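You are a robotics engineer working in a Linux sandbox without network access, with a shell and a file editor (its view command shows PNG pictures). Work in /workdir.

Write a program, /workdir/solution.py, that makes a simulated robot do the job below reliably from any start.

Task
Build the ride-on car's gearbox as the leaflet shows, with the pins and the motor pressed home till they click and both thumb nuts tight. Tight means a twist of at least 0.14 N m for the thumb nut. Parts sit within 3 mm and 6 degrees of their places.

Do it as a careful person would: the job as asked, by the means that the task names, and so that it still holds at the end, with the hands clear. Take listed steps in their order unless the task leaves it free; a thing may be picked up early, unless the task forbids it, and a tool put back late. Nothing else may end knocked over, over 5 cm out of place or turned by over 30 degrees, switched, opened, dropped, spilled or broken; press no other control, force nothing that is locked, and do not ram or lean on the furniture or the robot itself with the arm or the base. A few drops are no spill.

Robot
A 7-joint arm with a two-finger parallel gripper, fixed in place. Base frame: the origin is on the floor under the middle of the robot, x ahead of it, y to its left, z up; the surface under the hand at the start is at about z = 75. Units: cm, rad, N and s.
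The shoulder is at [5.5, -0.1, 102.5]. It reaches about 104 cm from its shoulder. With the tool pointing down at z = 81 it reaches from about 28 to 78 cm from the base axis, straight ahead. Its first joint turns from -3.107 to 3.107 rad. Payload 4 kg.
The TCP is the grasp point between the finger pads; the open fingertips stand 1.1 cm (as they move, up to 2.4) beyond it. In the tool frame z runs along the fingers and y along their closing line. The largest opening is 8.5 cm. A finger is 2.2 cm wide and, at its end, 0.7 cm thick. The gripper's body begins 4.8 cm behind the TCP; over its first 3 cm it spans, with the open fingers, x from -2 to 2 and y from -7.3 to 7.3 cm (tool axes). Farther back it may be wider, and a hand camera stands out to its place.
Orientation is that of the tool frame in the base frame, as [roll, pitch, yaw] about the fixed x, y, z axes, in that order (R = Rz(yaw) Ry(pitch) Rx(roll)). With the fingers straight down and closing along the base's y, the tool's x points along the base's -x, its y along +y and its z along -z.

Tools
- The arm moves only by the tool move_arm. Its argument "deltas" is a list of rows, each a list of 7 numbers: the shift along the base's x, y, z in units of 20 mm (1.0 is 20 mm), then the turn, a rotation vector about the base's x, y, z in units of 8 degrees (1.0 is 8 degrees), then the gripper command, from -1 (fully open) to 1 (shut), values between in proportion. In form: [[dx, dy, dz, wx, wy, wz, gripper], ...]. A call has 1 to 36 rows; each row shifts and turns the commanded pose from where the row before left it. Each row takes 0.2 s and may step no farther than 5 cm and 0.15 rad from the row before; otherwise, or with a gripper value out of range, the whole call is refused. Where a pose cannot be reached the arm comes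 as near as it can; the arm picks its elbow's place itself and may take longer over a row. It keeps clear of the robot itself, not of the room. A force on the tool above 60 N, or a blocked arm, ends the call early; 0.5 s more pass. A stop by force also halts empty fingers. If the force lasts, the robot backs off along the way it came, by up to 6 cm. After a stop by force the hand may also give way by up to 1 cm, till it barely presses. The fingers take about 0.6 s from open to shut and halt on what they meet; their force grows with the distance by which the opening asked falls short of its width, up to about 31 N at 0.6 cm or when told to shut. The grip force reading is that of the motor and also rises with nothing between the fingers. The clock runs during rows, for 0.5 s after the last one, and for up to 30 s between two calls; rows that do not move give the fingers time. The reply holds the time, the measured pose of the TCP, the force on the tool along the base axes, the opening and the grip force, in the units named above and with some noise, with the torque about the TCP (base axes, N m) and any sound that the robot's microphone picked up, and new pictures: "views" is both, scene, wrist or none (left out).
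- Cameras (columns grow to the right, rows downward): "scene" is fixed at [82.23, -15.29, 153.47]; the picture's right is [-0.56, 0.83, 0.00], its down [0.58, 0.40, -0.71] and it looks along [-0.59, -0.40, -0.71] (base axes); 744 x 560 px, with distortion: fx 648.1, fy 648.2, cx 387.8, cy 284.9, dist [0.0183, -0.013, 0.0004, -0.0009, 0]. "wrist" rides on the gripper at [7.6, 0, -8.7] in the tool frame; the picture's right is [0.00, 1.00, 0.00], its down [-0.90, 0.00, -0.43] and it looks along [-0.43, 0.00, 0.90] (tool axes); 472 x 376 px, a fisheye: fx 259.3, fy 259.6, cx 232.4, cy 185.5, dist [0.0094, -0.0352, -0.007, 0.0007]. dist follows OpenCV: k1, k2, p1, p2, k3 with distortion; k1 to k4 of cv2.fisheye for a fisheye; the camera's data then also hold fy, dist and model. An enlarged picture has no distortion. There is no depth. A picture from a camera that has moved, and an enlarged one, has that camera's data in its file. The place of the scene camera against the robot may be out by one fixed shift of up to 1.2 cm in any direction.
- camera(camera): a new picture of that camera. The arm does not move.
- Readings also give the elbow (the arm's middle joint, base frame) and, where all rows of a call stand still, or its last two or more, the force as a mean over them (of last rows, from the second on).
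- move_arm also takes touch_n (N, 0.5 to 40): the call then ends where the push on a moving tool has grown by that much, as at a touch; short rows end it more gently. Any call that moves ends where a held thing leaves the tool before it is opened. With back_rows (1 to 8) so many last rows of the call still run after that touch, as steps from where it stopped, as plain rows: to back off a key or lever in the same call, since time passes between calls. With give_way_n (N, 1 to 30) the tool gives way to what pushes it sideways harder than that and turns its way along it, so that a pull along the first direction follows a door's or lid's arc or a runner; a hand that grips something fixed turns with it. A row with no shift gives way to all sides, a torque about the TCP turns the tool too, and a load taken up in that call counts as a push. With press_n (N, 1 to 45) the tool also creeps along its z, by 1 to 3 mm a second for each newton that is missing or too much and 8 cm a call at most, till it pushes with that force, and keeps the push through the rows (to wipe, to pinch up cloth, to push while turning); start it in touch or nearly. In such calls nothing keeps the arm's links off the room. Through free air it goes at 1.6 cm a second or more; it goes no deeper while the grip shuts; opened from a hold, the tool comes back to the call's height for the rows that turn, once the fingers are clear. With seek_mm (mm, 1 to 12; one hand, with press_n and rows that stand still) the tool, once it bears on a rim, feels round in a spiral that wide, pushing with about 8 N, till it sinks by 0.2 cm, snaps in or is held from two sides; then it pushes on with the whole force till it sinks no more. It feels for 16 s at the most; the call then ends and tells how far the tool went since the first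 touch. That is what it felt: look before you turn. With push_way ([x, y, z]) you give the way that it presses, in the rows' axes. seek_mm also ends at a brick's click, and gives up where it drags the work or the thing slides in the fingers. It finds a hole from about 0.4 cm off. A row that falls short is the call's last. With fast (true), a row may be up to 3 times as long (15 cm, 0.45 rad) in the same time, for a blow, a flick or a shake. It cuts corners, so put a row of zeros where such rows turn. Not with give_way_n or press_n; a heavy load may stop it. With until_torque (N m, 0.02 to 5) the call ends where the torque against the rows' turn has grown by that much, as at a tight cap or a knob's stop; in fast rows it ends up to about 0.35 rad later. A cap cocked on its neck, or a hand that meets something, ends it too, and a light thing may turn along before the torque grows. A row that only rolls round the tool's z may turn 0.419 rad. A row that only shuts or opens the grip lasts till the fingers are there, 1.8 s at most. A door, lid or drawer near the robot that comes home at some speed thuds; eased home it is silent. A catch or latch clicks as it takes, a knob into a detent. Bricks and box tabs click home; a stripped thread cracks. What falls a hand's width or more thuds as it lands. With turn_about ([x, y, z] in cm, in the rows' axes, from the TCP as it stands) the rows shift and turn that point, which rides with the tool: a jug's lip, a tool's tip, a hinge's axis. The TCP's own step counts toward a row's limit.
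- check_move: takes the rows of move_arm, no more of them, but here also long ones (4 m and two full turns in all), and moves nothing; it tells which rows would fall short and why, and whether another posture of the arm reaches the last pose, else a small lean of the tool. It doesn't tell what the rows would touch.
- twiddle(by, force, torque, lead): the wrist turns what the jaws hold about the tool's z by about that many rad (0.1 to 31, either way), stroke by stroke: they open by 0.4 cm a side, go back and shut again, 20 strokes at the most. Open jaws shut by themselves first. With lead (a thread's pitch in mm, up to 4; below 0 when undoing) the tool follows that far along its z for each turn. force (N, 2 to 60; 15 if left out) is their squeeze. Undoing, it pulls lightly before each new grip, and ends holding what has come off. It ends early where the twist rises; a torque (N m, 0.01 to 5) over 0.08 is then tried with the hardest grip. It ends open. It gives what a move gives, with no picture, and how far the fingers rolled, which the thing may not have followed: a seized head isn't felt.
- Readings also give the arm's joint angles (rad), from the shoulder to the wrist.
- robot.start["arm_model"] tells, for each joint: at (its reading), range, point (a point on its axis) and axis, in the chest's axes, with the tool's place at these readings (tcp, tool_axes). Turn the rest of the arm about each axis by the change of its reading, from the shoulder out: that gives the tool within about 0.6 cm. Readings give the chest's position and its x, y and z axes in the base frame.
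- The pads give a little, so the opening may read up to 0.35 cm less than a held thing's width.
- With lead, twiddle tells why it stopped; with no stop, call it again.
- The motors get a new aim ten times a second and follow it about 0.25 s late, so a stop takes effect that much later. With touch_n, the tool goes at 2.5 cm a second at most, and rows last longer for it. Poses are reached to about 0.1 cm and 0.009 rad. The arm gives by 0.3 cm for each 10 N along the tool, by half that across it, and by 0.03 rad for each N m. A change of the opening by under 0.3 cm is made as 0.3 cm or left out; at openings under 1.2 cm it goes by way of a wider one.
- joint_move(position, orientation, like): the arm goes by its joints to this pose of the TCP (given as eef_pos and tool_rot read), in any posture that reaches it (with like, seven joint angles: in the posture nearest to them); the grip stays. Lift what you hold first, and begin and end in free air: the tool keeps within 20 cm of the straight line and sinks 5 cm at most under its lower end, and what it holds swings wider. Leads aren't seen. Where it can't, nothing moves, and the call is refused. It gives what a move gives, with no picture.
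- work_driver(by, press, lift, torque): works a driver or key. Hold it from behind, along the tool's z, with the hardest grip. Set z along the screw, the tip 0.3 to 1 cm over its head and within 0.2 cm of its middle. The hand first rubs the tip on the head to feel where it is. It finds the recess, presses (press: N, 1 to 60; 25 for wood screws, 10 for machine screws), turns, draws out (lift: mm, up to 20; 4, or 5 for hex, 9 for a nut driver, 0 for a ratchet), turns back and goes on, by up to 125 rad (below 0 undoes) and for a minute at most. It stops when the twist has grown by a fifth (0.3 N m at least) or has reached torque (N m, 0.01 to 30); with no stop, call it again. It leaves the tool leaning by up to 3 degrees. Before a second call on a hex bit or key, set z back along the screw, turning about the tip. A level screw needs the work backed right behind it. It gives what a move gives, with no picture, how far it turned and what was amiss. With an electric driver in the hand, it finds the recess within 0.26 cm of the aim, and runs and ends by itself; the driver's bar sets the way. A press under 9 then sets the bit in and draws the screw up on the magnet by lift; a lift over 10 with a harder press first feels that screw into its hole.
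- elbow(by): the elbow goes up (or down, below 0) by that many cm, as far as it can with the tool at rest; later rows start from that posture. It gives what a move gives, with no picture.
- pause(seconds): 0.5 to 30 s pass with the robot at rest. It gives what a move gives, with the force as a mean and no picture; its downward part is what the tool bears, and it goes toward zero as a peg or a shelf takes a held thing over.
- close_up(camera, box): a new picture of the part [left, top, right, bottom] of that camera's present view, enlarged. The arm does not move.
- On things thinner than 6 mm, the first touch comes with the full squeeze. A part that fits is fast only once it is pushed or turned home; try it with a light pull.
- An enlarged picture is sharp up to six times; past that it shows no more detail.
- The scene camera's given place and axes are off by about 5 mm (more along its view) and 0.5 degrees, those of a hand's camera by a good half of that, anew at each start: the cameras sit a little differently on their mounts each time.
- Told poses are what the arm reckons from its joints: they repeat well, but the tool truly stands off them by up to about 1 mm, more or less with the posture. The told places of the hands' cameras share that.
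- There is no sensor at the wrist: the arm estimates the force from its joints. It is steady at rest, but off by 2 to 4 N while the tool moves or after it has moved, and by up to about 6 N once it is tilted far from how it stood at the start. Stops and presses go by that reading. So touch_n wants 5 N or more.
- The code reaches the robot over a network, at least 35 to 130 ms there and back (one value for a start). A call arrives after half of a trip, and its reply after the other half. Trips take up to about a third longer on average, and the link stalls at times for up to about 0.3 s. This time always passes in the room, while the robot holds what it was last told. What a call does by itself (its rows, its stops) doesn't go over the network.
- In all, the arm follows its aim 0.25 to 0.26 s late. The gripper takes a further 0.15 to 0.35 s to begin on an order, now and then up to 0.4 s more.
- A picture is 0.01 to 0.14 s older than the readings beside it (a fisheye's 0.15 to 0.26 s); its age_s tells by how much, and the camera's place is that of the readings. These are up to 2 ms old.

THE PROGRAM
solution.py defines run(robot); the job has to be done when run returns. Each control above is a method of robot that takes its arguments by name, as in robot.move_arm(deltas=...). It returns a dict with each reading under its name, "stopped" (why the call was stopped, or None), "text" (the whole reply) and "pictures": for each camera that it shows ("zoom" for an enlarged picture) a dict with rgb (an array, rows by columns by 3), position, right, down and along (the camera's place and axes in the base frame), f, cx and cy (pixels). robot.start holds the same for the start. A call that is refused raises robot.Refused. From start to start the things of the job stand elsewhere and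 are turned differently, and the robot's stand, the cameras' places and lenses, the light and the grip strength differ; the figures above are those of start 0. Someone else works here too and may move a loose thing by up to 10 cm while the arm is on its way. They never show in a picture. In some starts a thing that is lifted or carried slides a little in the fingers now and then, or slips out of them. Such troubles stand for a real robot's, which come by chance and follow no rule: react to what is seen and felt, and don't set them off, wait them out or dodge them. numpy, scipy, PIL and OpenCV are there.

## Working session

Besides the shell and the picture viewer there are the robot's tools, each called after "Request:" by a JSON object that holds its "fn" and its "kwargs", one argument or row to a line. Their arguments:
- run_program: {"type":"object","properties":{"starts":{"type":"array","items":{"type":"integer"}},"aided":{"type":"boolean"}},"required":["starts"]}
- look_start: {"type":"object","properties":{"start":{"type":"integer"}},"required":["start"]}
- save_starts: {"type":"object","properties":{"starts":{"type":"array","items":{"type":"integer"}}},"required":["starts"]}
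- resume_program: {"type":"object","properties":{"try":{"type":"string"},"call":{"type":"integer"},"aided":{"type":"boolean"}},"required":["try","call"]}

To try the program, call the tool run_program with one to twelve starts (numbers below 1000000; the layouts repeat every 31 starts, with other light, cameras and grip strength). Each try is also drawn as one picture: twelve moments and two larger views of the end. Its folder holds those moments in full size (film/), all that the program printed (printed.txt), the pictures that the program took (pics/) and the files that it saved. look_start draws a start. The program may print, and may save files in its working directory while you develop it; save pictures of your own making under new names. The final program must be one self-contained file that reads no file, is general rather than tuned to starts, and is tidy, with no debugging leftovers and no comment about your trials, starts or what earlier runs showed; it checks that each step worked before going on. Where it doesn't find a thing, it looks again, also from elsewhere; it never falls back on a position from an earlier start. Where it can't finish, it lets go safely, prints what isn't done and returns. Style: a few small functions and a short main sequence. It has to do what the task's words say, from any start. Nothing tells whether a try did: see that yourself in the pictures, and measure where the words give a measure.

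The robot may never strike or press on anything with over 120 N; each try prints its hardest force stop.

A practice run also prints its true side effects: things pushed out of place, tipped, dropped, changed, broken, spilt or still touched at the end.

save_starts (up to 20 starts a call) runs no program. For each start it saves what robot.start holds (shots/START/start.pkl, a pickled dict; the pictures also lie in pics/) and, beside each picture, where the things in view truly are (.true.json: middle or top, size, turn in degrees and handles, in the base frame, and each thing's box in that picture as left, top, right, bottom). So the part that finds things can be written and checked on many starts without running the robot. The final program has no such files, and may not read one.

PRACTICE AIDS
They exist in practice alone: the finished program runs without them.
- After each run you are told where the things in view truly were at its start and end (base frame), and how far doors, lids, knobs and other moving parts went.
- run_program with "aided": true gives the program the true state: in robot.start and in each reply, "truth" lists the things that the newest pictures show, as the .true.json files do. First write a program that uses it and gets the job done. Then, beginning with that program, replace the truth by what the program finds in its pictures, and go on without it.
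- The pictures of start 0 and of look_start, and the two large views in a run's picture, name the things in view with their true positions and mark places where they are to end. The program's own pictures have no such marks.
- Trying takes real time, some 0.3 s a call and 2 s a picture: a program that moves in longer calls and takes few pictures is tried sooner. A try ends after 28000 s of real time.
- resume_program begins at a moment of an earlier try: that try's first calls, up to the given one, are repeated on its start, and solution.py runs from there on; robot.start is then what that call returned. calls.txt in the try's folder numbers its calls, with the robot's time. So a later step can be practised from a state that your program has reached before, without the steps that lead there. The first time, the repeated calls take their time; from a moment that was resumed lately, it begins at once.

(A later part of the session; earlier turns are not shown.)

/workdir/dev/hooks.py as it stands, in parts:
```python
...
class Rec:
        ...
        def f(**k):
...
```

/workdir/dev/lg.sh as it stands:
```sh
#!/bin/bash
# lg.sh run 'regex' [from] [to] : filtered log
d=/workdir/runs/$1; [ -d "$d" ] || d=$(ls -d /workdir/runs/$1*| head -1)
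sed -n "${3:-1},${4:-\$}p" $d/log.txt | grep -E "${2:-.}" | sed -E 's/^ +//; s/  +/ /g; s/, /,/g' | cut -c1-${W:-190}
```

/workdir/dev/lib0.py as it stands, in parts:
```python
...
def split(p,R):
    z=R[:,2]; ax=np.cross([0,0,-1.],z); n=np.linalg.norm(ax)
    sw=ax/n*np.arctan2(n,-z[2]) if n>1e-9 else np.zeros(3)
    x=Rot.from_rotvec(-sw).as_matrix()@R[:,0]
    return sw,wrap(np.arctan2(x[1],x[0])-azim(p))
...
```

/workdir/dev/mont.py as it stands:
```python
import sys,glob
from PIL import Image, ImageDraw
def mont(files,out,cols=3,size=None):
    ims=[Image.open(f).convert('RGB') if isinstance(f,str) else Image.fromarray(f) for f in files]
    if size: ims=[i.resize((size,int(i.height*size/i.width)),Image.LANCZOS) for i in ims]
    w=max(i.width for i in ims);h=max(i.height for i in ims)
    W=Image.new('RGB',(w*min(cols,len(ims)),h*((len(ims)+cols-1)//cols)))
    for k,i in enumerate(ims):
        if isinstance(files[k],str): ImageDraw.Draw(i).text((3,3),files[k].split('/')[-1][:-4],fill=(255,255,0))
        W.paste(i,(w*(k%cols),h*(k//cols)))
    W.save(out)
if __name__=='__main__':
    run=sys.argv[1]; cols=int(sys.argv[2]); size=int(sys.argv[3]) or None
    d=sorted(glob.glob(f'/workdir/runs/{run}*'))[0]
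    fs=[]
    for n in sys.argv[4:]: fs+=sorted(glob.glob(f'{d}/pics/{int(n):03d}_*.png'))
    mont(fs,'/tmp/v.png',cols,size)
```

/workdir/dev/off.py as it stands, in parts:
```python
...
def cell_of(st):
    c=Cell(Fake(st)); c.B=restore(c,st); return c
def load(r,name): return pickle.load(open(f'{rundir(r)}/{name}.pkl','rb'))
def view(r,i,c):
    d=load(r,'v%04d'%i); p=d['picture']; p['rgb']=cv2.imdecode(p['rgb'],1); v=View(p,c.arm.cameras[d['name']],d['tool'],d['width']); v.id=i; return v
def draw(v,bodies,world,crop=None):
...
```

```bash
cd /workdir; W=150 dev/lg.sh 019_start13 'choose_grasp|pick|=====|SETBACK|check|inspect|!|lower|gap|drag|set_down' | grep -v "attempt SETBACK" | awk '/== pin 3/,0' | cut -d' ' -f1-40
```

```text
224 #103 ===== pin 3
238 #110 inspect True pin 3 [-22.9,-6.2,-0.08] t0.1 y148.0 ERR@110 [0.0,0.1,0.0] tilt 0/0 
238 #110 choose_grasp pin 3 cost 0.62 lean 0 slant 0 w 0.5 at [-0.0,0.0,5.89] twist 17 
252 #115 pick w 0.49 hand [0.08,-0.0,5.94] ax [0.0,0.0,-1.0] 
259 #121 measure_gap hand [0.02,-0.02,5.93] ax [0.004,-0.014,-1.0] ERR@121 [0.1,0.1,0.1] tilt 0/1 
266 #126 lower 0.42 of 0.30 off [0.02,0.0] lag -0.01 F [-1.4,-0.6,1.7] 
277 #136 lower 2.12 of 2.15 off [0.31,-0.05] lag 1.11 F [-3.3,1.3,17.6] 
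282 #141 check [1.77,-0.69,0.26] t1.1 y6.4 left -0.04 off [0.04,0.0] ERR@141 [0.0,-0.0,-0.3] tilt 1/1 
290 #146 ! heard: snap
294 #149 check [1.79,-0.72,0.2] t0.8 y-30.6 left -0.10 off [0.01,0.0] ERR@149 [0.1,0.0,0.0] tilt 1/1 
294 #149 ===== pin 4
310 #155 inspect True pin 4 [-26.27,-6.18,-0.07] t0.0 y-163.9 ERR@155 [0.0,0.1,0.1] tilt 0/0 
310 #155 choose_grasp pin 4 cost 0.62 lean 6 slant 6 w 0.5 at [-0.17,0.0,5.93] twist -2 
325 #160 pick w 0.49 hand [-0.49,-0.0,5.96] ax [0.105,0.0,-0.995] 
332 #166 measure_gap hand [-0.51,-0.01,5.89] ax [0.112,0.003,-0.994] ERR@166 [0.1,0.1,0.1] tilt 1/0 
339 #171 lower 0.32 of 0.30 off [0.02,0.03] lag -0.07 F [-0.1,-1.0,0.9] 
344 #177 ! heard: snap
346 #177 lower 2.85 of 3.08 off [0.09,0.01] lag 0.71 F [-0.7,0.8,12.6] CLICK 
350 #182 check [4.32,0.46,0.23] t0.3 y79.8 left -0.07 off [0.0,0.01] ERR@182 [0.1,0.1,0.1] tilt 0/0 
350 #182 ===== output gear
370 #189 inspect True output gear [31.52,9.41,-0.15] t0.1 y26.8 ERR@189 [0.0,0.0,0.1] tilt 0/0 
370 #189 choose_grasp output gear cost 0.62 lean 0 slant 0 w 2.1 at [0.0,0.0,3.36] twist -8 
386 #194 pick w 2.03 hand [-0.05,-0.0,3.4] ax [-0.0,0.0,-1.0] 
394 #200 measure_gap hand [0.01,-0.0,3.4] ax [-0.0,-0.006,-1.0] ERR@200 [0.1,0.1,0.0] tilt 0/0 
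401 #205 lower 0.32 of 0.30 off [0.01,0.0] lag 0.01 F [0.3,-1.4,0.8] 
410 #211 lower 4.25 of 4.35 off [0.03,-0.06] lag 0.39 F [-0.9,-0.6,6.4] 
415 #216 check [-4.71,-0.04,1.13] t0.1 y95.9 left -0.00 off [-0.03,0.02] ERR@216 [0.1,0.0,0.1] tilt 0/0 
415 #216 ===== blue gear
429 #222 inspect True blue gear [-5.92,10.5,-0.04] t0.1 y40.8 ERR@222 [0.1,0.0,0.1] tilt 0/0 
429 #222 choose_grasp blue gear cost 2.13 lean 6 slant 6 w 1.3 at [-0.23,0.06,4.38] twist 4 
445 #227 pick w 1.28 hand [-0.24,-0.0,4.36] ax [0.105,0.0,-0.995] 
450 #233 measure_gap hand [-0.27,-0.05,4.36] ax [0.117,-0.01,-0.993] ERR@233 [0.1,0.0,0.0] tilt 0/1 
458 #239 lower 0.34 of 0.30 off [-0.04,0.06] lag 0.03 F [-0.4,-0.1,2.1] 
469 #246 lower 4.27 of 4.35 off [0.04,-0.01] lag 0.39 F [-0.4,0.7,7.4] 
474 #251 check [-0.75,1.05,1.18] t0.4 y70.3 left 0.06 off [0.02,0.01] ERR@251 [0.0,0.0,0.1] tilt 0/0 
474 #251 ===== orange gear
493 #259 inspect True orange gear [13.35,0.67,-0.02] t0.0 y160.4 ERR@259 [0.1,0.0,0.1] tilt 0/0 
493 #259 choose_grasp orange gear cost 1.04 lean 0 slant 0 w 1.3 at [-0.0,0.0,4.29] twist 65 
510 #264 pick w 1.28 hand [-0.01,-0.0,4.32] ax [-0.0,0.0,-1.0] 
515 #270 measure_gap hand [0.02,-0.02,4.34] ax [0.003,0.001,-1.0] ERR@270 [0.1,0.0,0.1] tilt 0/1 
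522 #276 lower 0.31 of 0.30 off [-0.01,-0.03] lag -0.04 F [-0.4,-1.4,1.5] 
531 #282 lower 3.26 of 3.40 off [0.03,-0.03] lag 0.45 F [-1.0,-1.6,7.1] 
535 #287 check [1.86,-0.77,2.11] t0.8 y144.5 left 0.05 off [-0.02,-0.01] ERR@287 [0.1,0.1,0.1] tilt 1/0 
535 #287 ===== green gear
551 #293 inspect True green gear [31.48,-3.11,-0.09] t0.0 y13.3 ERR@293 [0.1,-0.0,0.1] tilt 0/0 
551 #293 choose_grasp green gear cost 1.14 lean 0 slant 0 w 1.3 at [0.0,0.0,4.29] twist -7 
566 #298 pick w 1.28 hand [-0.06,-0.0,4.21] ax [-0.0,0.0,-1.0] 
576 #305 measure_gap hand [-0.02,-0.0,4.1] ax [0.002,0.001,-1.0] ERR@305 [0.1,0.1,0.2] tilt 0/1 
585 #312 lower 0.35 of 0.30 off [-0.01,0.02] lag 0.01 F [-0.5,-0.8,1.3] 
594 #319 lower 2.40 of 2.47 off [0.06,-0.02] lag 0.39 F [0.0,0.0,8.1] 
598 #324 check [4.33,0.44,3.07] t0.5 y154.9 left 0.03 off [-0.02,0.03] ERR@324 [0.0,0.1,0.1] tilt 1/0 
598 #324 ===== cover
611 #330 inspect True cover [-30.99,5.34,-0.02] t0.1 y87.5 ERR@330 [0.0,0.1,0.1] tilt 0/0 
611 #330 choose_grasp cover cost 4.66 lean 30 slant 30 w 1.2 at [-0.85,-0.0,6.45] twist 127 
623 #332 pick SETBACK it is no longer there
641 #341 inspect False cover [-28.75,4.66,-0.81] t2.5 y-86.6 ERR@341 [4.3,4.1,-0.7] tilt 3/0 
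675 #356 inspect True cover [-22.95,4.46,-0.03] t0.1 y91.6 ERR@356 [0.0,0.1,0.1] tilt 0/0 
675 #356 choose_grasp cover cost 3.30 lean 18 slant 18 w 1.2 at [-0.37,-0.0,6.42] twist 140 
694 #361 pick w 1.19 hand [1.65,-0.0,6.2] ax [-0.309,0.0,-0.951] 
704 #367 measure_gap hand [1.74,-0.04,6.24] ax [-0.315,0.003,-0.949] ERR@367 [0.1,0.1,0.0] tilt 0/0 
715 #377 lower 0.45 of 0.40 off [0.02,0.01] lag 0.01 F [-0.5,-1.6,0.9] 
724 #385 lower 1.59 of 1.60 off [0.05,0.01] lag 0.41 F [-1.5,-1.3,8.7] 
728 #390 check [-0.03,0.03,2.14] t0.1 y0.1 left 0.01 off [0.04,-0.0] ERR@390 [0.1,0.1,0.1] tilt 0/0 
728 #390 ===== thumb nut 1
744 #396 inspect True thumb nut 1 [9.39,-14.81,-0.45] t89.9 y-93.2 ERR@396 [0.1,0.1,-0.0] tilt 90/90 
744 #396 choose_grasp thumb nut 1 cost 9.67 lean 78 slant 12 w 2.2 at [-1.87,0.0,1.2] twist -27 (9s)
768 #401 pick w 2.12 hand [0.69,-0.0,2.1] ax [-0.978,0.0,-0.208] 
786 #407 set_down [21.93,-1.14,1.26] t115.8 y14.7 
812 #417 inspect True thumb nut 1 [21.63,-1.26,0.95] t89.9 y15.4 ERR@417 [0.1,-0.0,0.0] tilt 90/90 
812 #417 choose_grasp thumb nut 1 cost 8.74 lean 42 slant 48 w 2.2 at [-1.49,0.0,2.16] twist -55 (11s)
841 #423 pick w 2.12 hand [-0.32,-0.0,2.66] ax [0.669,0.0,-0.743] 
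857 #428 set_down [22.9,-1.59,0.75] t67.2 y135.0 
879 #438 inspect True thumb nut 1 [23.3,-1.94,-0.15] t0.1 y31.4 ERR@438 [0.1,0.0,0.1] tilt 0/0 
879 #438 choose_grasp thumb nut 1 cost 0.74 lean 0 slant 0 w 2.2 at [-0.0,0.0,2.66] twist 65 
895 #443 pick w 2.20 hand [-0.04,-0.0,2.72] ax [0.0,0.0,-1.0] 
903 #450 measure_gap hand [-0.11,-0.06,2.85] ax [-0.01,-0.004,-1.0] ERR@450 [0.0,0.2,-0.1] tilt 0/1 
915 #462 lower 0.28 of 0.30 off [0.02,0.0] lag 0.30 F [-1.5,-1.0,7.3] 
917 #465 dragging False 
918 #468 measure_gap hand [-0.12,-0.07,2.83] ax [-0.0,-0.004,-1.0] ERR@468 [0.0,0.1,-0.1] tilt 1/1 
926 #474 lower 0.31 of 0.30 off [-0.09,0.02] lag 0.11 F [-2.0,0.1,4.0] 
929 #477 lower 0.83 of 0.70 off [-0.1,0.08] lag -0.01 F [-1.7,0.6,2.2] 
933 #482 check [-1.57,-3.25,6.06] t0.0 y-95.5 left 0.16 off [-0.13,0.08] ERR@482 [-0.1,0.1,-0.2] tilt 0/0 
939 #486 ! fingers rolled: 15.708
1001 #487 ! fingers rolled: 15.708
1071 #488 ! fingers rolled: 6.51
1071 #488 ! stopped: the twist at the wrist rose to the torque asked for
1128 #491 check [-1.64,-3.2,5.67] t0.5 y-70.0 left -0.23 off [-0.04,0.1] ERR@491 [-0.0,0.1,-0.0] tilt 1/0 
1128 #491 ===== thumb nut 2
1144 #497 inspect True thumb nut 2 [13.81,-7.39,-0.13] t0.1 y29.4 ERR@497 [0.0,0.1,0.1] tilt 0/0 
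1144 #497 choose_grasp thumb nut 2 cost 0.69 lean 0 slant 0 w 2.2 at [-0.0,0.0,2.66] twist 82 
1163 #502 pick w 2.20 hand [0.04,-0.0,2.58] ax [0.0,0.0,-1.0] 
1171 #508 measure_gap hand [-0.1,-0.06,2.73] ax [-0.006,0.001,-1.0] ERR@508 [-0.0,0.1,-0.1] tilt 0/1 
1184 #520 lower 0.28 of 0.30 off [0.04,0.02] lag 0.33 F [-0.6,-0.4,4.2] 
1186 #523 dragging False 
1187 #526 measure_gap hand [-0.11,-0.06,2.76] ax [-0.009,0.001,-1.0] ERR@526 [-0.1,0.1,-0.1] tilt 0/1 
1194 #532 lower 0.31 of 0.30 off [-0.04,-0.07] lag -0.02 F [-0.8,1.3,0.7] 
1198 #535 lower 0.32 of 0.70 off [0.02,-0.08] lag 0.45 F [-2.4,1.1,7.6] 
1202 #540 check [2.4,3.01,6.16] t0.7 y-67.1 left 0.26 off [-0.07,0.06] ERR@540 [0.1,0.0,-0.0] tilt 1/0 
1208 #544 ! fingers rolled: 15.359
1270 #545 ! fingers rolled: 15.708
1340 #546 ! fingers rolled: 6.964
1340 #546 ! stopped: the twist at the wrist rose to the torque asked for
1391 #549 check [2.46,3.02,5.66] t0.9 y-72.6 left -0.24 off [-0.1,0.02] ERR@549 [-0.0,0.1,-0.1] tilt 1/0 
1391 #549 ===== motor
1406 #555 inspect True motor [0.64,-9.55,-0.06] t0.1 y-29.7 ERR@555 [0.0,0.0,0.1] tilt 0/0 
1406 #555 choose_grasp motor cost 0.45 lean 0 slant 0 w 2.8 at [-0.0,0.0,5.92] twist 6 
1422 #560 pick w 2.75 hand [0.0,-0.0,5.89] ax [0.0,0.0,-1.0] 
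1427 #566 measure_gap hand [-0.03,-0.03,5.91] ax [0.005,-0.006,-1.0] ERR@566 [0.1,0.1,0.1] tilt 0/0 
1444 #581 lower 1.07 of 1.00 off [0.03,-0.02] lag 0.06 F [0.5,-1.3,0.7] 
1448 #584 lower 1.26 of 1.75 off [0.02,-0.06] lag 0.37 F [-0.3,-0.9,5.2] 
1451 #587 lower 1.27 of 1.75 off [0.01,-0.04] lag 0.38 F [-0.7,-0.6,6.9] 
1456 #590 lower 1.27 of 1.75 off [0.06,-0.06] lag 0.38 F [-0.9,-0.2,6.0] 
1461 #593 lower 1.28 of 1.75 off [0.01,-0.04] lag 0.37 F [-0.7,2.0,6.4] 
1466 #596 lower 1.28 of 1.75 off [0.05,-0.05] lag 0.37 F [-1.7,-0.3,6.8] 
1472 #599 lower 1.28 of 1.75 off [0.02,-0.03] lag 0.37 F [-0.8,-0.3,6.9] 
1478 #602 lower 1.28 of 1.75 off [0.06,-0.03] lag 0.37 F [-0.6,-1.5,7.2] 
1480 #604 lower 1.32 of 2.15 off [0.04,-0.05] lag 1.09 F [-4.0,0.4,17.8] 
1485 #609 check SETBACK it does not stand in its seat
1502 #618 inspect True motor [6.2,0.91,5.37] t12.9 y-47.7 ERR@618 [0.3,-0.2,0.7] tilt 13/5 
1502 #618 choose_grasp motor cost 0.57 lean 0 slant 13 w 2.8 at [0.0,-0.0,5.92] twist 47 
1519 #623 pick w 2.81 hand [-0.14,-0.0,6.02] ax [0.0,0.0,-1.0] 
1526 #630 measure_gap hand [-0.93,-0.13,6.5] ax [0.134,0.019,-0.991] ERR@630 [0.1,0.0,0.1] tilt 1/1 
1537 #639 lower 1.01 of 1.00 off [0.02,-0.03] lag 0.02 F [-0.1,-0.3,0.4] 
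1542 #643 lower 1.24 of 1.75 off [0.03,-0.03] lag 0.45 F [-1.7,0.5,7.8] 
1546 #646 lower 1.26 of 1.75 off [0.01,-0.03] lag 0.37 F [-0.7,-0.1,6.7] 
1550 #649 lower 1.27 of 1.75 off [0.0,-0.05] lag 0.37 F [-0.4,-0.2,5.5] 
1555 #652 lower 1.27 of 1.75 off [0.01,-0.02] lag 0.37 F [-0.8,-0.7,6.7] 
1560 #655 lower 1.26 of 1.75 off [0.01,-0.04] lag 0.38 F [-0.9,-0.1,6.2] 
1566 #658 lower 1.26 of 1.75 off [0.03,0.03] lag 0.37 F [0.1,0.2,6.2] 
1573 #662 lower 1.30 of 1.75 off [-0.01,-0.05] lag 0.45 F [-0.7,0.4,7.0] 
1576 #664 lower 1.33 of 2.15 off [0.07,-0.08] lag 1.12 F [-3.5,2.0,17.3] 
1580 #669 check [6.67,0.04,4.7] t0.8 y30.2 left 0.60 off [-0.02,0.01] ERR@669 [0.1,0.0,0.1] tilt 1/1 
1596 #680 check [6.61,0.05,4.68] t1.2 y15.1 left 0.60 off [0.01,0.05] ERR@680 [0.1,0.1,0.1] tilt 1/1 
1616 #689 inspect True motor [6.73,0.04,4.65] t0.1 y-6.7 ERR@689 [0.1,0.0,0.0] tilt 0/1 
1640 #704 check [6.6,0.01,4.68] t2.9 y40.6 left 0.59 off [-0.01,0.08] ERR@704 [0.1,0.0,0.0] tilt 3/3 
1660 #713 inspect True motor [6.85,0.23,4.67] t0.1 y-24.9 ERR@713 [0.1,-0.2,0.0] tilt 0/3 
1684 #728 check [6.59,0.01,4.69] t3.4 y47.3 left 0.59 off [0.0,0.08] ERR@728 [0.2,-0.0,0.1] tilt 3/4 
1704 #737 inspect True motor [6.85,0.23,4.66] t0.1 y-11.5 ERR@737 [0.1,-0.2,0.0] tilt 0/4 
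1726 #748 check [6.56,0.0,4.69] t4.4 y48.2 left 0.60 off [0.01,0.1] ERR@748 [0.1,0.0,0.0] tilt 4/5 
1745 #757 inspect True motor [6.84,0.31,5.0] t0.1 y-40.1 ERR@757 [0.1,-0.1,0.4] tilt 0/5 
1745 #757 choose_grasp motor cost 0.60 lean 0 slant 0 w 2.8 at [0.0,0.0,5.92] twist -52 
1765 #762 pick w 2.81 hand [-0.08,-0.0,5.93] ax [-0.0,0.0,-1.0] 
1772 #769 measure_gap hand [-0.52,0.05,6.18] ax [0.09,-0.019,-0.996] ERR@769 [0.1,0.1,0.1] tilt 6/6 
1785 #778 lower 1.07 of 1.00 off [-0.03,0.02] lag -0.05 F [-0.4,-0.5,0.7] 
1788 #781 lower 1.27 of 1.75 off [-0.03,-0.06] lag 0.38 F [-1.9,-0.7,7.4] 
1792 #784 lower 1.27 of 1.75 off [-0.01,-0.02] lag 0.37 F [-1.5,-1.7,7.2] 
1796 #787 lower 1.24 of 1.75 off [0.03,-0.01] lag 0.38 F [-0.9,-1.0,6.1] 
1801 #790 lower 1.25 of 1.75 off [0.02,-0.03] lag 0.37 F [-1.1,-1.4,6.7] 
1806 #793 lower 1.25 of 1.75 off [0.02,-0.03] lag 0.37 F [-1.9,-1.2,6.3] 
1812 #796 lower 1.25 of 1.75 off [-0.01,-0.02] lag 0.37 F [-0.8,-2.2,6.2] 
1818 #799 lower 1.26 of 1.75 off [0.0,-0.04] lag 0.37 F [-0.6,-0.6,8.5] 
1821 #801 lower 1.33 of 2.15 off [0.05,-0.11] lag 1.10 F [-3.1,0.6,18.7] 
1826 #806 check SETBACK it does not stand in its seat
1846 #815 inspect True motor [7.16,-0.05,4.59] t0.1 y-32.4 ERR@815 [-0.2,-0.1,-0.0] tilt 0/7 
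1846 #815 choose_grasp motor cost 0.53 lean 0 slant 0 w 2.8 at [-0.0,0.0,5.92] twist 4 
1862 #820 pick w 2.81 hand [0.02,-0.0,5.88] ax [0.0,0.0,-1.0] 
1867 #827 measure_gap hand [0.44,-0.07,5.77] ax [-0.06,0.007,-0.998] ERR@827 [0.1,0.0,0.1] tilt 0/1 
1878 #835 lower 1.07 of 1.00 off [0.06,-0.05] lag -0.09 F [0.2,-2.1,-1.5] 
1881 #838 lower 1.30 of 1.75 off [0.05,-0.03] lag 0.38 F [-0.7,-0.4,6.4] 
1885 #841 lower 1.30 of 1.75 off [0.02,-0.03] lag 0.38 F [-0.4,0.2,6.3] 
1890 #844 lower 1.30 of 1.75 off [0.06,-0.03] lag 0.38 F [-1.2,-0.8,6.7] 
1895 #847 lower 1.31 of 1.75 off [0.03,-0.0] lag 0.38 F [-3.7,-1.1,7.3] 
1900 #850 lower 1.31 of 1.75 off [0.07,-0.01] lag 0.37 F [-1.5,0.0,6.7] 
1905 #853 lower 1.33 of 1.75 off [0.03,-0.0] lag 0.38 F [-1.3,-0.3,5.8] 
1911 #856 lower 1.31 of 1.75 off [0.08,-0.04] lag 0.37 F [-1.3,-0.3,5.8] 
1914 #858 lower 1.37 of 2.15 off [0.08,-0.05] lag 1.10 F [-3.7,0.5,16.1] 
1918 #863 check [6.68,0.07,4.68] t0.8 y59.3 left 0.58 off [-0.01,-0.01] ERR@863 [0.2,0.0,0.0] tilt 1/6 
1933 #873 check SETBACK it does not stand in its seat
1952 #882 inspect True motor [7.39,-0.05,4.93] t0.1 y-40.2 ERR@882 [-0.3,-0.3,0.3] tilt 0/8 
1952 #882 choose_grasp motor cost 0.66 lean 0 slant 0 w 2.8 at [-0.0,-0.0,5.92] twist -108 
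1974 #887 pick w 2.81 hand [-0.06,-0.0,5.95] ax [0.0,0.0,-1.0] 
1983 #893 measure_gap hand [-1.03,-0.12,6.16] ax [0.133,0.011,-0.991] ERR@893 [0.0,0.0,0.1] tilt 6/6 
1997 #906 lower 1.03 of 1.00 off [0.01,-0.01] lag -0.02 F [-0.1,-1.1,-0.5] 
2001 #909 lower 1.21 of 1.75 off [0.06,-0.04] lag 0.37 F [-1.3,-0.4,5.2] 
2004 #912 lower 1.23 of 1.75 off [0.04,-0.04] lag 0.37 F [-0.8,-0.9,7.5] 
2010 #916 lower 1.26 of 1.75 off [0.02,-0.06] lag 0.46 F [-0.2,-0.8,9.4] 
2015 #919 lower 1.26 of 1.75 off [0.03,-0.03] lag 0.38 F [-0.5,-0.2,6.8] 
2020 #922 lower 1.26 of 1.75 off [0.02,-0.02] lag 0.37 F [-1.8,-0.6,7.3] 
2026 #925 lower 1.24 of 1.75 off [0.02,0.0] lag 0.38 F [-0.6,-0.9,7.2] 
2033 #929 lower 1.27 of 1.75 off [0.07,-0.02] lag 0.45 F [-0.9,-2.3,9.0] 
2036 #931 lower 1.33 of 2.15 off [0.08,-0.06] lag 1.10 F [-3.5,-0.2,18.1] 
2041 #936 check [6.71,0.03,4.81] t1.1 y100.8 left 0.71 off [-0.04,-0.0] ERR@936 [0.2,0.1,0.2] tilt 1/3 
2060 #951 check [6.64,0.03,4.72] t1.8 y49.3 left 0.62 off [-0.02,0.03] ERR@951 [0.2,0.0,0.1] tilt 2/5 
2080 #961 inspect True motor [7.05,0.01,4.92] t0.1 y-18.6 ERR@961 [-0.2,-0.1,0.3] tilt 0/5 
2080 #961 choose_grasp motor cost 0.67 lean 0 slant 0 w 2.8 at [0.0,0.0,5.92] twist -46 
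2099 #966 pick w 2.81 hand [-0.08,-0.0,5.89] ax [-0.0,0.0,-1.0] 
2105 #972 measure_gap hand [-0.42,-0.08,6.12] ax [0.038,0.007,-0.999] ERR@972 [0.1,0.0,0.1] tilt 1/1 
2120 #986 lower 1.05 of 1.00 off [0.02,-0.05] lag 0.04 F [0.3,-1.3,-0.3] 
2124 #989 lower 1.78 of 1.75 off [-0.01,0.0] lag 0.00 F [0.3,-1.4,-1.3] 
2128 #993 lower 1.85 of 2.15 off [0.11,-0.08] lag 1.13 F [-2.6,0.4,15.7] 
2133 #998 check [6.66,0.04,4.1] t0.0 y-103.5 left 0.02 off [-0.03,0.0] ERR@998 [0.1,0.0,0.1] tilt 0/0 
2147 #1009 ! heard: snap
2150 #1012 check [6.66,0.06,3.99] t0.1 y132.9 left -0.10 off [-0.01,0.01] ERR@1012 [0.0,0.1,0.1] tilt 0/0 
```

```bash
cd /workdir; W=170 dev/lg.sh 019_start0 . | awk '/#123 /,/#136 /'; W=150 dev/lg.sh 019_start7 'choose_grasp|pick|=====|SETBACK|check|inspect|!|lower|gap|drag|set_down' | grep -v "attempt SETBACK" | awk '/== output/,0' | head -75
```

```text
261 #123 ! heard: thud
261 #123 ! stopped in row 14: the held thing left the tool; the commanded pose is now the measured one
265 #123 attempt SETBACK it slipped out of the fingers
282 #132 search57 pin 3 [128,130,132] score 0.89 [-13.01,-4.66,2.25] t138.1 y13.3 6.0s
282 #132 fit58 [128,130,132] pin 3 d[0.11,-0.03,-0.07] r1.5 a[1.12,0.62,0.46]
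282 #132 inspect True pin 3 [-9.74,-3.83,-1.69] t40.6 y-165.6 ERR@132 [-0.1,-0.0,0.1] tilt 41/90 
282 #132 choose_grasp pin 3 cost 1.51 lean 18 slant 24 w 0.5 at [-0.47,0.13,5.86] twist 40 (7s)
292 #134 fit59 [134] pin 3 d[-0.08,0.16,0.0] r0.6 a[0.94]
298 #136 pick SETBACK the fingers missed it
367 #181 ===== output gear
385 #187 inspect True output gear [33.57,12.73,-0.38] t19.1 y1.0 ERR@187 [0.1,-0.1,-0.1] tilt 19/20 
385 #187 choose_grasp output gear cost 0.97 lean 0 slant 19 w 2.1 at [-0.0,0.0,3.36] twist -13 
401 #192 pick w 2.08 hand [0.02,-0.0,3.31] ax [0.0,0.0,-1.0] 
410 #199 measure_gap hand [0.04,0.06,3.25] ax [0.002,0.007,-1.0] ERR@199 [0.1,0.0,0.1] tilt 0/0 
420 #206 lower 0.40 of 0.30 off [0.02,-0.02] lag 0.04 F [-0.9,1.0,-0.3] 
430 #213 lower 4.32 of 4.35 off [0.05,-0.01] lag 0.37 F [-0.8,0.4,7.0] 
435 #218 check [-4.73,-0.01,1.12] t0.1 y115.7 left -0.02 off [-0.01,0.03] ERR@218 [0.0,-0.0,-0.0] tilt 0/0 
435 #218 ===== blue gear
455 #224 inspect True blue gear [29.87,-1.24,-0.03] t0.1 y-149.8 ERR@224 [0.1,-0.1,-0.0] tilt 0/0 
455 #224 choose_grasp blue gear cost 1.21 lean 0 slant 0 w 1.3 at [0.0,0.0,4.29] twist -5 (5s)
470 #229 pick w 1.28 hand [-0.06,-0.0,4.25] ax [-0.0,0.0,-1.0] 
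478 #235 measure_gap hand [-0.03,0.05,4.22] ax [0.003,0.007,-1.0] ERR@235 [0.0,-0.0,-0.0] tilt 0/1 
488 #244 lower 0.34 of 0.30 off [-0.01,0.02] lag 0.02 F [-0.1,0.7,0.3] 
497 #250 lower 4.24 of 4.35 off [0.02,-0.01] lag 0.39 F [-1.0,1.3,5.4] 
502 #255 check [-0.76,1.06,1.17] t0.2 y55.8 left 0.05 off [-0.0,0.01] ERR@255 [0.1,0.0,0.0] tilt 0/0 
502 #255 ===== orange gear
524 #262 inspect True orange gear [16.37,-14.92,-1.32] t27.6 y-70.7 ERR@262 [-0.0,-0.0,-0.1] tilt 28/30 
524 #262 choose_grasp orange gear cost 3.52 lean 30 slant 5 w 1.3 at [-0.44,0.12,4.53] twist 4 
539 #267 pick w 1.20 hand [1.81,-0.0,4.24] ax [-0.5,0.0,-0.866] 
545 #273 measure_gap hand [1.95,0.04,4.02] ax [-0.541,0.005,-0.841] ERR@273 [-0.0,-0.1,0.1] tilt 1/1 
554 #281 lower 0.31 of 0.30 off [0.04,0.01] lag -0.06 F [0.1,1.3,0.0] 
563 #287 lower 3.27 of 3.40 off [0.02,0.04] lag 0.39 F [-2.1,1.7,7.5] 
568 #292 check [1.75,-0.65,2.13] t0.1 y-133.4 left 0.04 off [-0.05,0.01] ERR@292 [-0.1,-0.0,-0.0] tilt 0/0 
568 #292 ===== green gear
586 #299 inspect True green gear [26.62,-11.02,-0.06] t0.1 y-152.7 ERR@299 [0.1,-0.0,-0.0] tilt 0/0 
586 #299 choose_grasp green gear cost 1.24 lean 0 slant 0 w 1.3 at [0.0,0.0,4.29] twist 9 
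600 #304 pick w 1.24 hand [0.04,-0.0,4.27] ax [-0.0,0.0,-1.0] 
610 #310 measure_gap hand [0.08,0.07,4.18] ax [-0.003,0.0,-1.0] ERR@310 [-0.0,0.0,0.1] tilt 0/1 
619 #318 lower 0.45 of 0.30 off [0.0,0.08] lag -0.10 F [0.9,0.4,-0.3] 
626 #324 lower 2.36 of 2.47 off [0.03,0.05] lag 0.44 F [-0.7,0.9,8.9] 
631 #329 check [4.31,0.41,3.07] t0.9 y13.0 left 0.03 off [-0.01,0.03] ERR@329 [-0.0,-0.0,0.0] tilt 1/0 
631 #329 ===== cover
652 #337 inspect True cover [-15.08,13.36,-0.02] t0.0 y175.9 ERR@337 [0.1,0.0,0.1] tilt 0/0 
652 #337 choose_grasp cover cost 1.17 lean 0 slant 0 w 1.2 at [-0.5,0.0,6.23] twist 52 
668 #342 pick w 1.20 hand [0.45,-0.0,6.28] ax [0.0,0.0,-1.0] 
681 #349 measure_gap hand [0.47,0.02,6.32] ax [0.006,0.001,-1.0] ERR@349 [0.0,0.0,-0.1] tilt 0/0 
689 #355 lower 0.46 of 0.40 off [0.07,0.01] lag -0.00 F [0.6,0.0,-0.9] 
697 #362 lower 1.54 of 1.60 off [0.07,0.04] lag 0.36 F [-3.0,-0.4,6.6] 
702 #367 check [-0.03,0.01,2.18] t0.1 y0.0 left 0.05 off [0.03,0.02] ERR@367 [-0.0,-0.0,0.0] tilt 0/0 
702 #367 ===== thumb nut 1
724 #374 inspect True thumb nut 1 [-34.95,-10.68,-1.45] t0.0 y-147.3 ERR@374 [0.1,-0.0,0.0] tilt 0/0 
724 #374 choose_grasp thumb nut 1 cost 0.69 lean 0 slant 0 w 2.2 at [-0.0,0.0,2.66] twist 21 
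740 #379 pick w 2.20 hand [-0.09,-0.0,2.71] ax [0.0,0.0,-1.0] 
747 #385 measure_gap hand [-0.05,0.06,2.62] ax [0.004,0.001,-1.0] ERR@385 [-0.0,-0.0,0.1] tilt 0/1 
758 #395 lower 0.39 of 0.30 off [-0.01,0.07] lag 0.02 F [0.8,0.9,-2.3] 
764 #400 lower 0.69 of 0.70 off [-0.03,0.02] lag 0.37 F [-2.4,0.3,5.3] 
768 #405 check [-1.58,-3.09,6.33] t0.9 y8.7 left 0.43 off [-0.01,-0.02] ERR@405 [0.0,-0.0,-0.0] tilt 1/0 
778 #414 ! fingers rolled: 15.708
840 #415 ! fingers rolled: 15.708
911 #416 ! fingers rolled: 6.51
911 #416 ! stopped: the twist at the wrist rose to the torque asked for
961 #419 check [-1.56,-3.13,5.87] t1.4 y-5.7 left -0.03 off [-0.05,-0.01] ERR@419 [0.0,-0.0,0.0] tilt 1/0 
961 #419 ===== thumb nut 2
976 #425 inspect True thumb nut 2 [9.07,-12.26,-0.08] t0.0 y13.7 ERR@425 [0.1,0.0,-0.0] tilt 0/0 
976 #425 choose_grasp thumb nut 2 cost 0.70 lean 0 slant 0 w 2.2 at [-0.0,0.0,2.66] twist 3 
990 #430 pick w 2.20 hand [-0.11,-0.0,2.74] ax [0.0,0.0,-1.0] 
995 #436 measure_gap hand [-0.15,0.04,2.8] ax [-0.008,0.002,-1.0] ERR@436 [-0.1,0.1,-0.2] tilt 0/1 
1006 #447 lower 0.20 of 0.30 off [0.06,-0.08] lag 0.33 F [-0.8,-0.7,6.0] 
1008 #450 dragging False 
1009 #453 measure_gap hand [-0.17,0.03,2.83] ax [-0.011,0.002,-1.0] ERR@453 [-0.1,0.0,-0.2] tilt 0/1 
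1019 #461 lower 0.22 of 0.30 off [0.09,-0.05] lag 0.37 F [-1.9,0.4,7.0] 
1020 #464 dragging False 
1022 #467 measure_gap hand [-0.14,0.03,2.76] ax [-0.001,0.002,-1.0] ERR@467 [0.0,0.1,-0.1] tilt 0/1 
1031 #475 lower 0.46 of 0.30 off [0.01,0.05] lag -0.05 F [-0.2,0.3,-1.4] 
1034 #478 lower 0.84 of 0.70 off [-0.08,0.01] lag -0.04 F [-2.4,0.7,-1.5] 
1039 #483 check [2.45,3.01,6.11] t0.4 y-81.1 left 0.21 off [-0.1,0.03] ERR@483 [-0.0,0.1,-0.2] tilt 0/0 
1046 #488 ! fingers rolled: 16.057
1108 #489 ! fingers rolled: 7.47
1171 #490 ! fingers rolled: 13.98
1171 #490 ! stopped: the twist at the wrist rose to the torque asked for
1245 #493 check [2.37,2.82,6.38] t1.4 y-92.0 left 0.48 off [-0.18,0.22] ERR@493 [0.3,-0.0,-0.5] tilt 1/8 
1272 #503 inspect False thumb nut 2 [2.37,3.09,7.35] t37.1 y-65.1 ERR@503 [0.1,-0.1,0.4] tilt 37/8 
1322 #518 inspect False thumb nut 2 [2.37,2.38,7.05] t16.1 y70.7 ERR@518 [0.1,0.1,0.2] tilt 16/8 
1341 #524 inspect False thumb nut 2 [28.32,19.49,0.99] t128.8 y89.2 ERR@524 [-5.5,-30.6,-6.9] tilt 129/8 
```

```bash
cd /workdir; grep -E '#(47[5-9]|48[0-9]|49[01]) ' runs/019_start7/raw.txt | cut -c1-330; grep -E '^(483|487|488|489|490|493) ' runs/019_start7/truth.txt | python3 -c "
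import sys,ast
for l in sys.stdin:
    n,x=l.split(' ',1); print(n,[t for t in ast.literal_eval(x) if 'nut' in t[0] or 'cover' in t[0] or 'case' in t[0]])"; W=220 dev/lg.sh 019_start7 . | awk '/#430 /,/#503 /' | grep -E 'fit|search' | cut -c1-150; python3 dev/off.py 4 400 019_start0 57 59
```

```text
  1031 #475 move_arm 3 [51.9, -17.09, 85.81] F [-0.2, 0.3, -1.4] w 2.2 q [0.0, 0.7, 0.6, 1.6, -0.5, 1.0, 0.0] []
  1032 #476 move_arm 2 [51.9, -17.09, 85.83] F [-0.2, 0.1, -1.5] w 2.2 q [0.0, 0.7, 0.6, 1.6, -0.5, 1.0, 0.0] []
  1033 #477 move_arm 3 [51.87, -17.07, 85.6] F [-0.6, 0.4, -2.3] w 2.2 q [0.0, 0.7, 0.6, 1.6, -0.5, 1.0, 0.0] []
  1034 #478 move_arm 3 [51.82, -17.13, 85.43] F [-2.4, 0.7, -1.5] w 2.2 q [0.0, 0.7, 0.6, 1.6, -0.5, 1.0, 0.0] []
  1035 #479 move_arm 1 [51.82, -17.13, 85.43] F [-2.4, 0.8, -1.4] w 2.2 q [0.0, 0.7, 0.6, 1.6, -0.5, 1.0, 0.0] []
  1037 #480 move_arm 3 [51.92, -17.14, 85.42] F [-0.3, 1.7, -0.3] w 2.96 q [0.0, 0.7, 0.6, 1.6, -0.5, 1.0, 0.0] []
  1039 #481 move_arm 8 [51.88, -17.13, 89.91] F [0.5, -0.8, -1.3] w 3.0 q [0.1, 0.6, 0.7, 1.6, -0.4, 1.1, -0.0] []
  1042 #484 move_arm 7 [51.73, -17.06, 87.9] F [-0.1, -0.4, -0.4] w 3.28 q [0.0, 0.6, 0.6, 1.6, -0.4, 1.0, 0.2] []
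  1043 #485 move_arm 6 [51.75, -17.03, 86.37] F [-0.8, 0.0, -1.2] w 3.28 q [0.0, 0.7, 0.6, 1.6, -0.4, 1.0, 0.2] []
  1044 #486 move_arm 1 [51.64, -17.01, 86.38] F [-0.9, -0.7, -1.2] w 3.28 q [0.0, 0.7, 0.6, 1.7, -0.4, 1.0, 0.2] []
  1046 #487 move_arm 8 [51.73, -17.05, 85.39] F [-0.3, -1.1, -2.1] w 3.28 q [0.0, 0.7, 0.6, 1.7, -0.4, 0.9, 0.2] []
  1108 #488 twiddle 0 [51.71, -17.01, 85.13] F [0.6, -0.4, -1.0] w 3.24 q [0.3, 0.8, 1.1, 1.7, -0.8, 1.1, -3.0] ['fingers rolled: 16.057', 'strokes: 6']
  1171 #489 twiddle 0 [51.38, -17.09, 86.18] F [-0.8, -0.7, -1.1] w 7.92 q [-0.0, 0.6, 0.6, 1.7, -0.4, 0.9, -1.3] ['fingers rolled: 7.47', 'strokes: 5']
  1243 #490 twiddle 0 [51.33, -16.82, 86.42] F [-0.1, -0.7, -1.5] w 3.36 q [0.2, 0.7, 0.9, 1.7, -0.7, 1.1, -2.6] ['fingers rolled: 13.98', 'strokes: 7', 'stopped: the twist at the wrist rose to the torque asked for']
  1245 #491 move_arm 8 [51.31, -16.82, 90.45] F [-0.2, -0.6, -1.1] w 3.36 q [0.2, 0.7, 1.0, 1.6, -0.6, 1.1, -2.6] []
483 [('gearbox cover', [51.2, -13.2, 81.0], 0, -135.0), ('thumb nut', [51.7, -17.1, 83.4], 0, -71.0), ('thumb nut', [50.2, -9.9, 82.9], 0, -6.0), ('gearbox case', [51.2, -13.2, 79.9], 0, -135.0)]
487 [('gearbox cover', [51.2, -13.2, 81.0], 0, -135.0), ('thumb nut', [51.7, -17.1, 83.4], 0, -71.0), ('thumb nut', [50.2, -9.9, 82.9], 0, -6.0), ('gearbox case', [51.2, -13.2, 79.9], 0, -135.0)]
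488 [('gearbox cover', [51.2, -13.1, 81.0], 0, -135.0), ('thumb nut', [51.7, -17.0, 83.2], 0, 88.0), ('thumb nut', [50.2, -9.8, 82.9], 0, -6.0), ('gearbox case', [51.2, -13.1, 79.9], 0, -135.0)]
489 [('gearbox cover', [51.0, -13.0, 81.6], 8, -133.0), ('thumb nut', [51.4, -16.6, 84.1], 8, 19.0), ('thumb nut', [49.7, -9.5, 83.1], 8, -4.0), ('gearbox case', [51.1, -13.1, 80.5], 8, -134.0)]
490 [('gearbox cover', [51.2, -13.1, 81.6], 8, -137.0), ('thumb nut', [51.3, -16.8, 83.9], 8, -99.0), ('thumb nut', [50.0, -9.6, 83.1], 8, -7.0), ('gearbox case', [51.2, -13.2, 80.5], 8, -137.0)]
493 [('gearbox cover', [51.2, -13.1, 81.6], 8, -137.0), ('thumb nut', [51.3, -16.8, 83.9], 8, -99.0), ('thumb nut', [50.0, -9.6, 83.1], 8, -7.0), ('gearbox case', [51.2, -13.2, 80.5], 8, -137.0)]
993 #432 fit162 [432] case d[-0.02,-0.04,0.0] r0.1 a[0.28]
993 #433 fit163 [433] thumb nut 2 d[-0.04,0.03,0.06] r0.6 a[1.14]
993 #433 search164 thumb nut 2 [433] score 0.61 hand [-0.98,0.03,3.9] ax [0.016,0.001,-1.0] 0.2s
995 #436 fit165 [436] case d[-0.0,0.0,-0.0] r0.0 a[0.02] | scene d[-0.01,-0.05,-0.0] r0.0
995 #436 fit166 [435] thumb nut 2 d[-0.02,0.02,0.02] r0.1 a[1.15]
995 #436 search167 thumb nut 2 [435] score 0.58 hand [-0.4,0.03,3.91] ax [-0.487,0.002,-0.874] 0.3s
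995 #436 fit168 [432,435] thumb nut 2 d[0.02,-0.01,-0.02] r0.2 a[0.72,1.13] | case d[-0.03,-0.03,-0.0] r0.1 a[0.28,-0.01] | scene d[0.0,0.0,0.0] r0.0
1008 #450 fit169 [449,450] case d[-0.02,0.06,-0.03] r0.6 a[0.35,0.16]
1009 #453 fit170 [453] case d[0.0,0.0,-0.0] r0.0 a[0.02] | scene d[0.02,-0.06,-0.0] r0.0
1009 #453 fit171 [452] thumb nut 2 d[-0.01,0.0,0.03] r0.2 a[1.15]
1009 #453 search172 thumb nut 2 [452] score 0.63 hand [-0.39,0.03,3.91] ax [-0.484,0.002,-0.875] 0.2s
1009 #453 fit173 [432,452] thumb nut 2 d[-0.0,-0.01,0.0] r0.0 a[0.68,1.08] | case d[0.01,0.01,0.0] r0.1 a[0.28,-0.0] | scene d[0.0,0.0,0.0] r0.0
1020 #464 fit174 [463,464] case d[-0.02,0.01,-0.05] r0.5 a[0.43,0.13]
1022 #467 fit175 [467] case d[0.0,0.0,-0.0] r0.0 a[0.02] | scene d[0.0,-0.06,-0.0] r0.0
1022 #467 fit176 [466] thumb nut 2 d[-0.05,0.03,-0.0] r0.1 a[1.14]
1022 #467 search177 thumb nut 2 [466] score 0.58 hand [-1.07,0.04,3.95] ax [0.016,0.003,-1.0] 0.3s
1022 #467 fit178 [432,466] thumb nut 2 d[0.08,-0.03,-0.07] r0.5 a[0.66,0.94] | case d[-0.02,-0.02,0.0] r0.0 a[0.28,-0.0] | scene d[0.0,0.0,0.0] r0.0
1039 #483 fit179 [483] case d[-0.0,0.0,-0.0] r0.0 a[-0.01] | scene d[-0.01,-0.0,0.0] r0.0
1039 #483 fit180 [482] thumb nut 2 d[-0.03,0.02,-0.15] r0.5 a[1.37] | case d[0.0,0.0,0.0] r0.0 a[0.02] | scene d[0.0,0.0,0.0] r0.0
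1245 #493 fit181 [493] case d[0.0,0.0,0.0] r0.0 a[-0.01] | scene d[0.0,0.0,0.0] r0.0
1245 #493 fit182 [492] thumb nut 2 d[-0.08,0.19,0.48] r1.0 a[1.51] | case d[0.0,0.0,0.0] r0.0 a[0.0] | scene d[0.0,0.0,0.0] r0.0
1272 #503 search183 thumb nut 2 [499,501,503] score 0.31 [2.37,3.09,7.35] t37.1 y-65.1 5.6s
```

View /tmp/v.png

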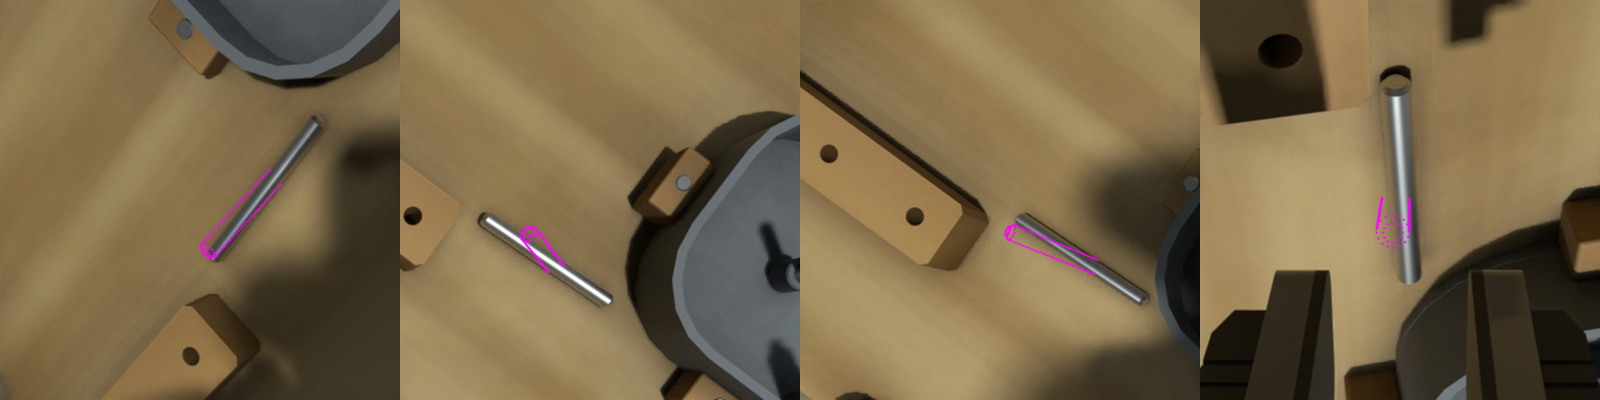

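```bash
cd /workdir; grep -nE '^ *(48[6-9]|49[01])\b' runs/019_start7/calls.txt | cut -c1-400; ls runs/019_start7/film | head -20; for s in 7 13; do grep -B1 twiddle runs/019_start$s/raw.txt | grep -v '^--' | grep -v dev| cut -c1-200; done; grep -h twiddle runs/017*/raw.txt | cut -c1-200; cd dev; python3 -c "
from off import *
r='019_start7'; f=load(r,'f182'); c=cell_of(f['before'])
ims=[draw(view(r,i,c),[c.B['thumb nut 2'],c.B['cover']],c.world) for i in (482,483,492,493,499,501,503,432)]
mont(ims,'/tmp/v.png',4,400)"
```

```text
486:486 1044.1 s move_arm
487:487 1046.2 s move_arm
488:488 1108.5 s twiddle
489:489 1171.3 s twiddle
490:490 1242.7 s twiddle
491:491 1244.8 s move_arm
00_0s.png
01_95s.png
02_211s.png
03_334s.png
04_649s.png
05_1109s.png
06_1538s.png
07_1904s.png
08_2618s.png
09_3244s.png
10_4207s.png
11_4572s.png
   840 #414 twiddle 0 [50.19, -9.84, 85.38] F [-0.1, 0.4, -0.5] w 3.28 q [0.4, 0.8, 1.0, 1.8, -0.8, 1.1, -3.0] ['fingers rolled: 15.708', 'strokes: 6']
   911 #415 twiddle 0 [50.24, -9.82, 85.21] F [-0.3, 0.6, -1.3] w 3.36 q [0.4, 0.8, 1.1, 1.8, -0.8, 1.0, -3.0] ['fingers rolled: 15.708', 'strokes: 6']
   958 #416 twiddle 0 [50.21, -9.8, 85.28] F [0.0, -0.2, -1.1] w 3.24 q [0.0, 0.6, 0.4, 1.8, -0.3, 0.8, -0.9] ['fingers rolled: 6.51', 'strokes: 5', 'stopped: the twist at the wrist rose to the torque
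  1108 #488 twiddle 0 [51.71, -17.01, 85.13] F [0.6, -0.4, -1.0] w 3.24 q [0.3, 0.8, 1.1, 1.7, -0.8, 1.1, -3.0] ['fingers rolled: 16.057', 'strokes: 6']
  1171 #489 twiddle 0 [51.38, -17.09, 86.18] F [-0.8, -0.7, -1.1] w 7.92 q [-0.0, 0.6, 0.6, 1.7, -0.4, 0.9, -1.3] ['fingers rolled: 7.47', 'strokes: 5']
  1243 #490 twiddle 0 [51.33, -16.82, 86.42] F [-0.1, -0.7, -1.5] w 3.36 q [0.2, 0.7, 0.9, 1.7, -0.7, 1.1, -2.6] ['fingers rolled: 13.98', 'strokes: 7', 'stopped: the twist at the wrist rose to the to
  1001 #486 twiddle 0 [60.8, -20.53, 85.28] F [-1.8, -1.0, 0.6] w 3.25 q [0.0, 0.9, 0.9, 1.3, -0.7, 1.2, -2.8] ['fingers rolled: 15.708', 'strokes: 6']
  1071 #487 twiddle 0 [60.73, -20.45, 85.17] F [-0.9, -1.3, 1.9] w 3.25 q [0.1, 0.9, 0.8, 1.3, -0.7, 1.2, -2.9] ['fingers rolled: 15.708', 'strokes: 6']
  1126 #488 twiddle 0 [60.79, -20.39, 85.35] F [-1.2, -1.4, 1.1] w 5.25 q [-0.2, 0.8, 0.2, 1.3, -0.2, 1.1, -0.6] ['fingers rolled: 6.51', 'strokes: 5', 'stopped: the twist at the wrist rose to the tor
  1270 #544 twiddle 0 [62.32, -27.64, 85.37] F [0.9, 0.4, 0.8] w 3.25 q [-0.2, 1.0, 0.7, 1.1, -0.6, 1.3, -2.8] ['fingers rolled: 15.359', 'strokes: 6']
  1340 #545 twiddle 0 [62.19, -27.63, 85.23] F [1.1, -1.2, -0.4] w 3.25 q [-0.2, 1.0, 0.7, 1.1, -0.6, 1.3, -2.8] ['fingers rolled: 15.708', 'strokes: 6']
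  1389 #546 twiddle 0 [62.23, -27.66, 85.26] F [0.1, -1.1, 1.3] w 3.25 q [-0.5, 0.9, -0.0, 1.0, 0.0, 1.2, 0.3] ['fingers rolled: 6.964', 'strokes: 5', 'stopped: the twist at the wrist rose to the torq
  1047 #113 twiddle 0 [33.58, -42.44, 85.35] F [-0.9, 1.7, -1.4] w 3.25 q [-0.4, 0.9, 1.0, 1.6, -0.8, 1.1, -2.8] ['fingers rolled: 15.708', 'strokes: 6']
  1117 #114 twiddle 0 [33.45, -42.43, 85.29] F [0.4, 3.1, -2.3] w 3.25 q [-0.4, 0.9, 1.1, 1.6, -0.8, 1.2, -2.8] ['fingers rolled: 15.708', 'strokes: 6']
  1165 #115 twiddle 0 [33.47, -42.47, 85.3] F [-1.5, 1.7, -0.5] w 3.25 q [-0.7, 0.7, 0.4, 1.6, -0.3, 1.0, -0.6] ['fingers rolled: 6.51', 'strokes: 5', 'stopped: the twist at the wrist rose to the torq
  1331 #187 twiddle 0 [29.46, -48.59, 85.55] F [-0.2, 2.4, -1.6] w 3.29 q [-0.6, 0.9, 1.1, 1.5, -0.8, 1.2, -2.8] ['fingers rolled: 15.533', 'strokes: 6']
  1402 #188 twiddle 0 [29.45, -48.68, 85.38] F [0.7, 2.7, -1.8] w 3.29 q [-0.6, 0.9, 1.0, 1.5, -0.8, 1.2, -2.8] ['fingers rolled: 15.708', 'strokes: 6']
  1450 #189 twiddle 0 [29.52, -48.6, 85.33] F [-1.6, 3.2, -0.9] w 3.29 q [-0.9, 0.8, 0.5, 1.5, -0.4, 1.0, -0.7] ['fingers rolled: 6.51', 'strokes: 5', 'stopped: the twist at the wrist rose to the torq
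```

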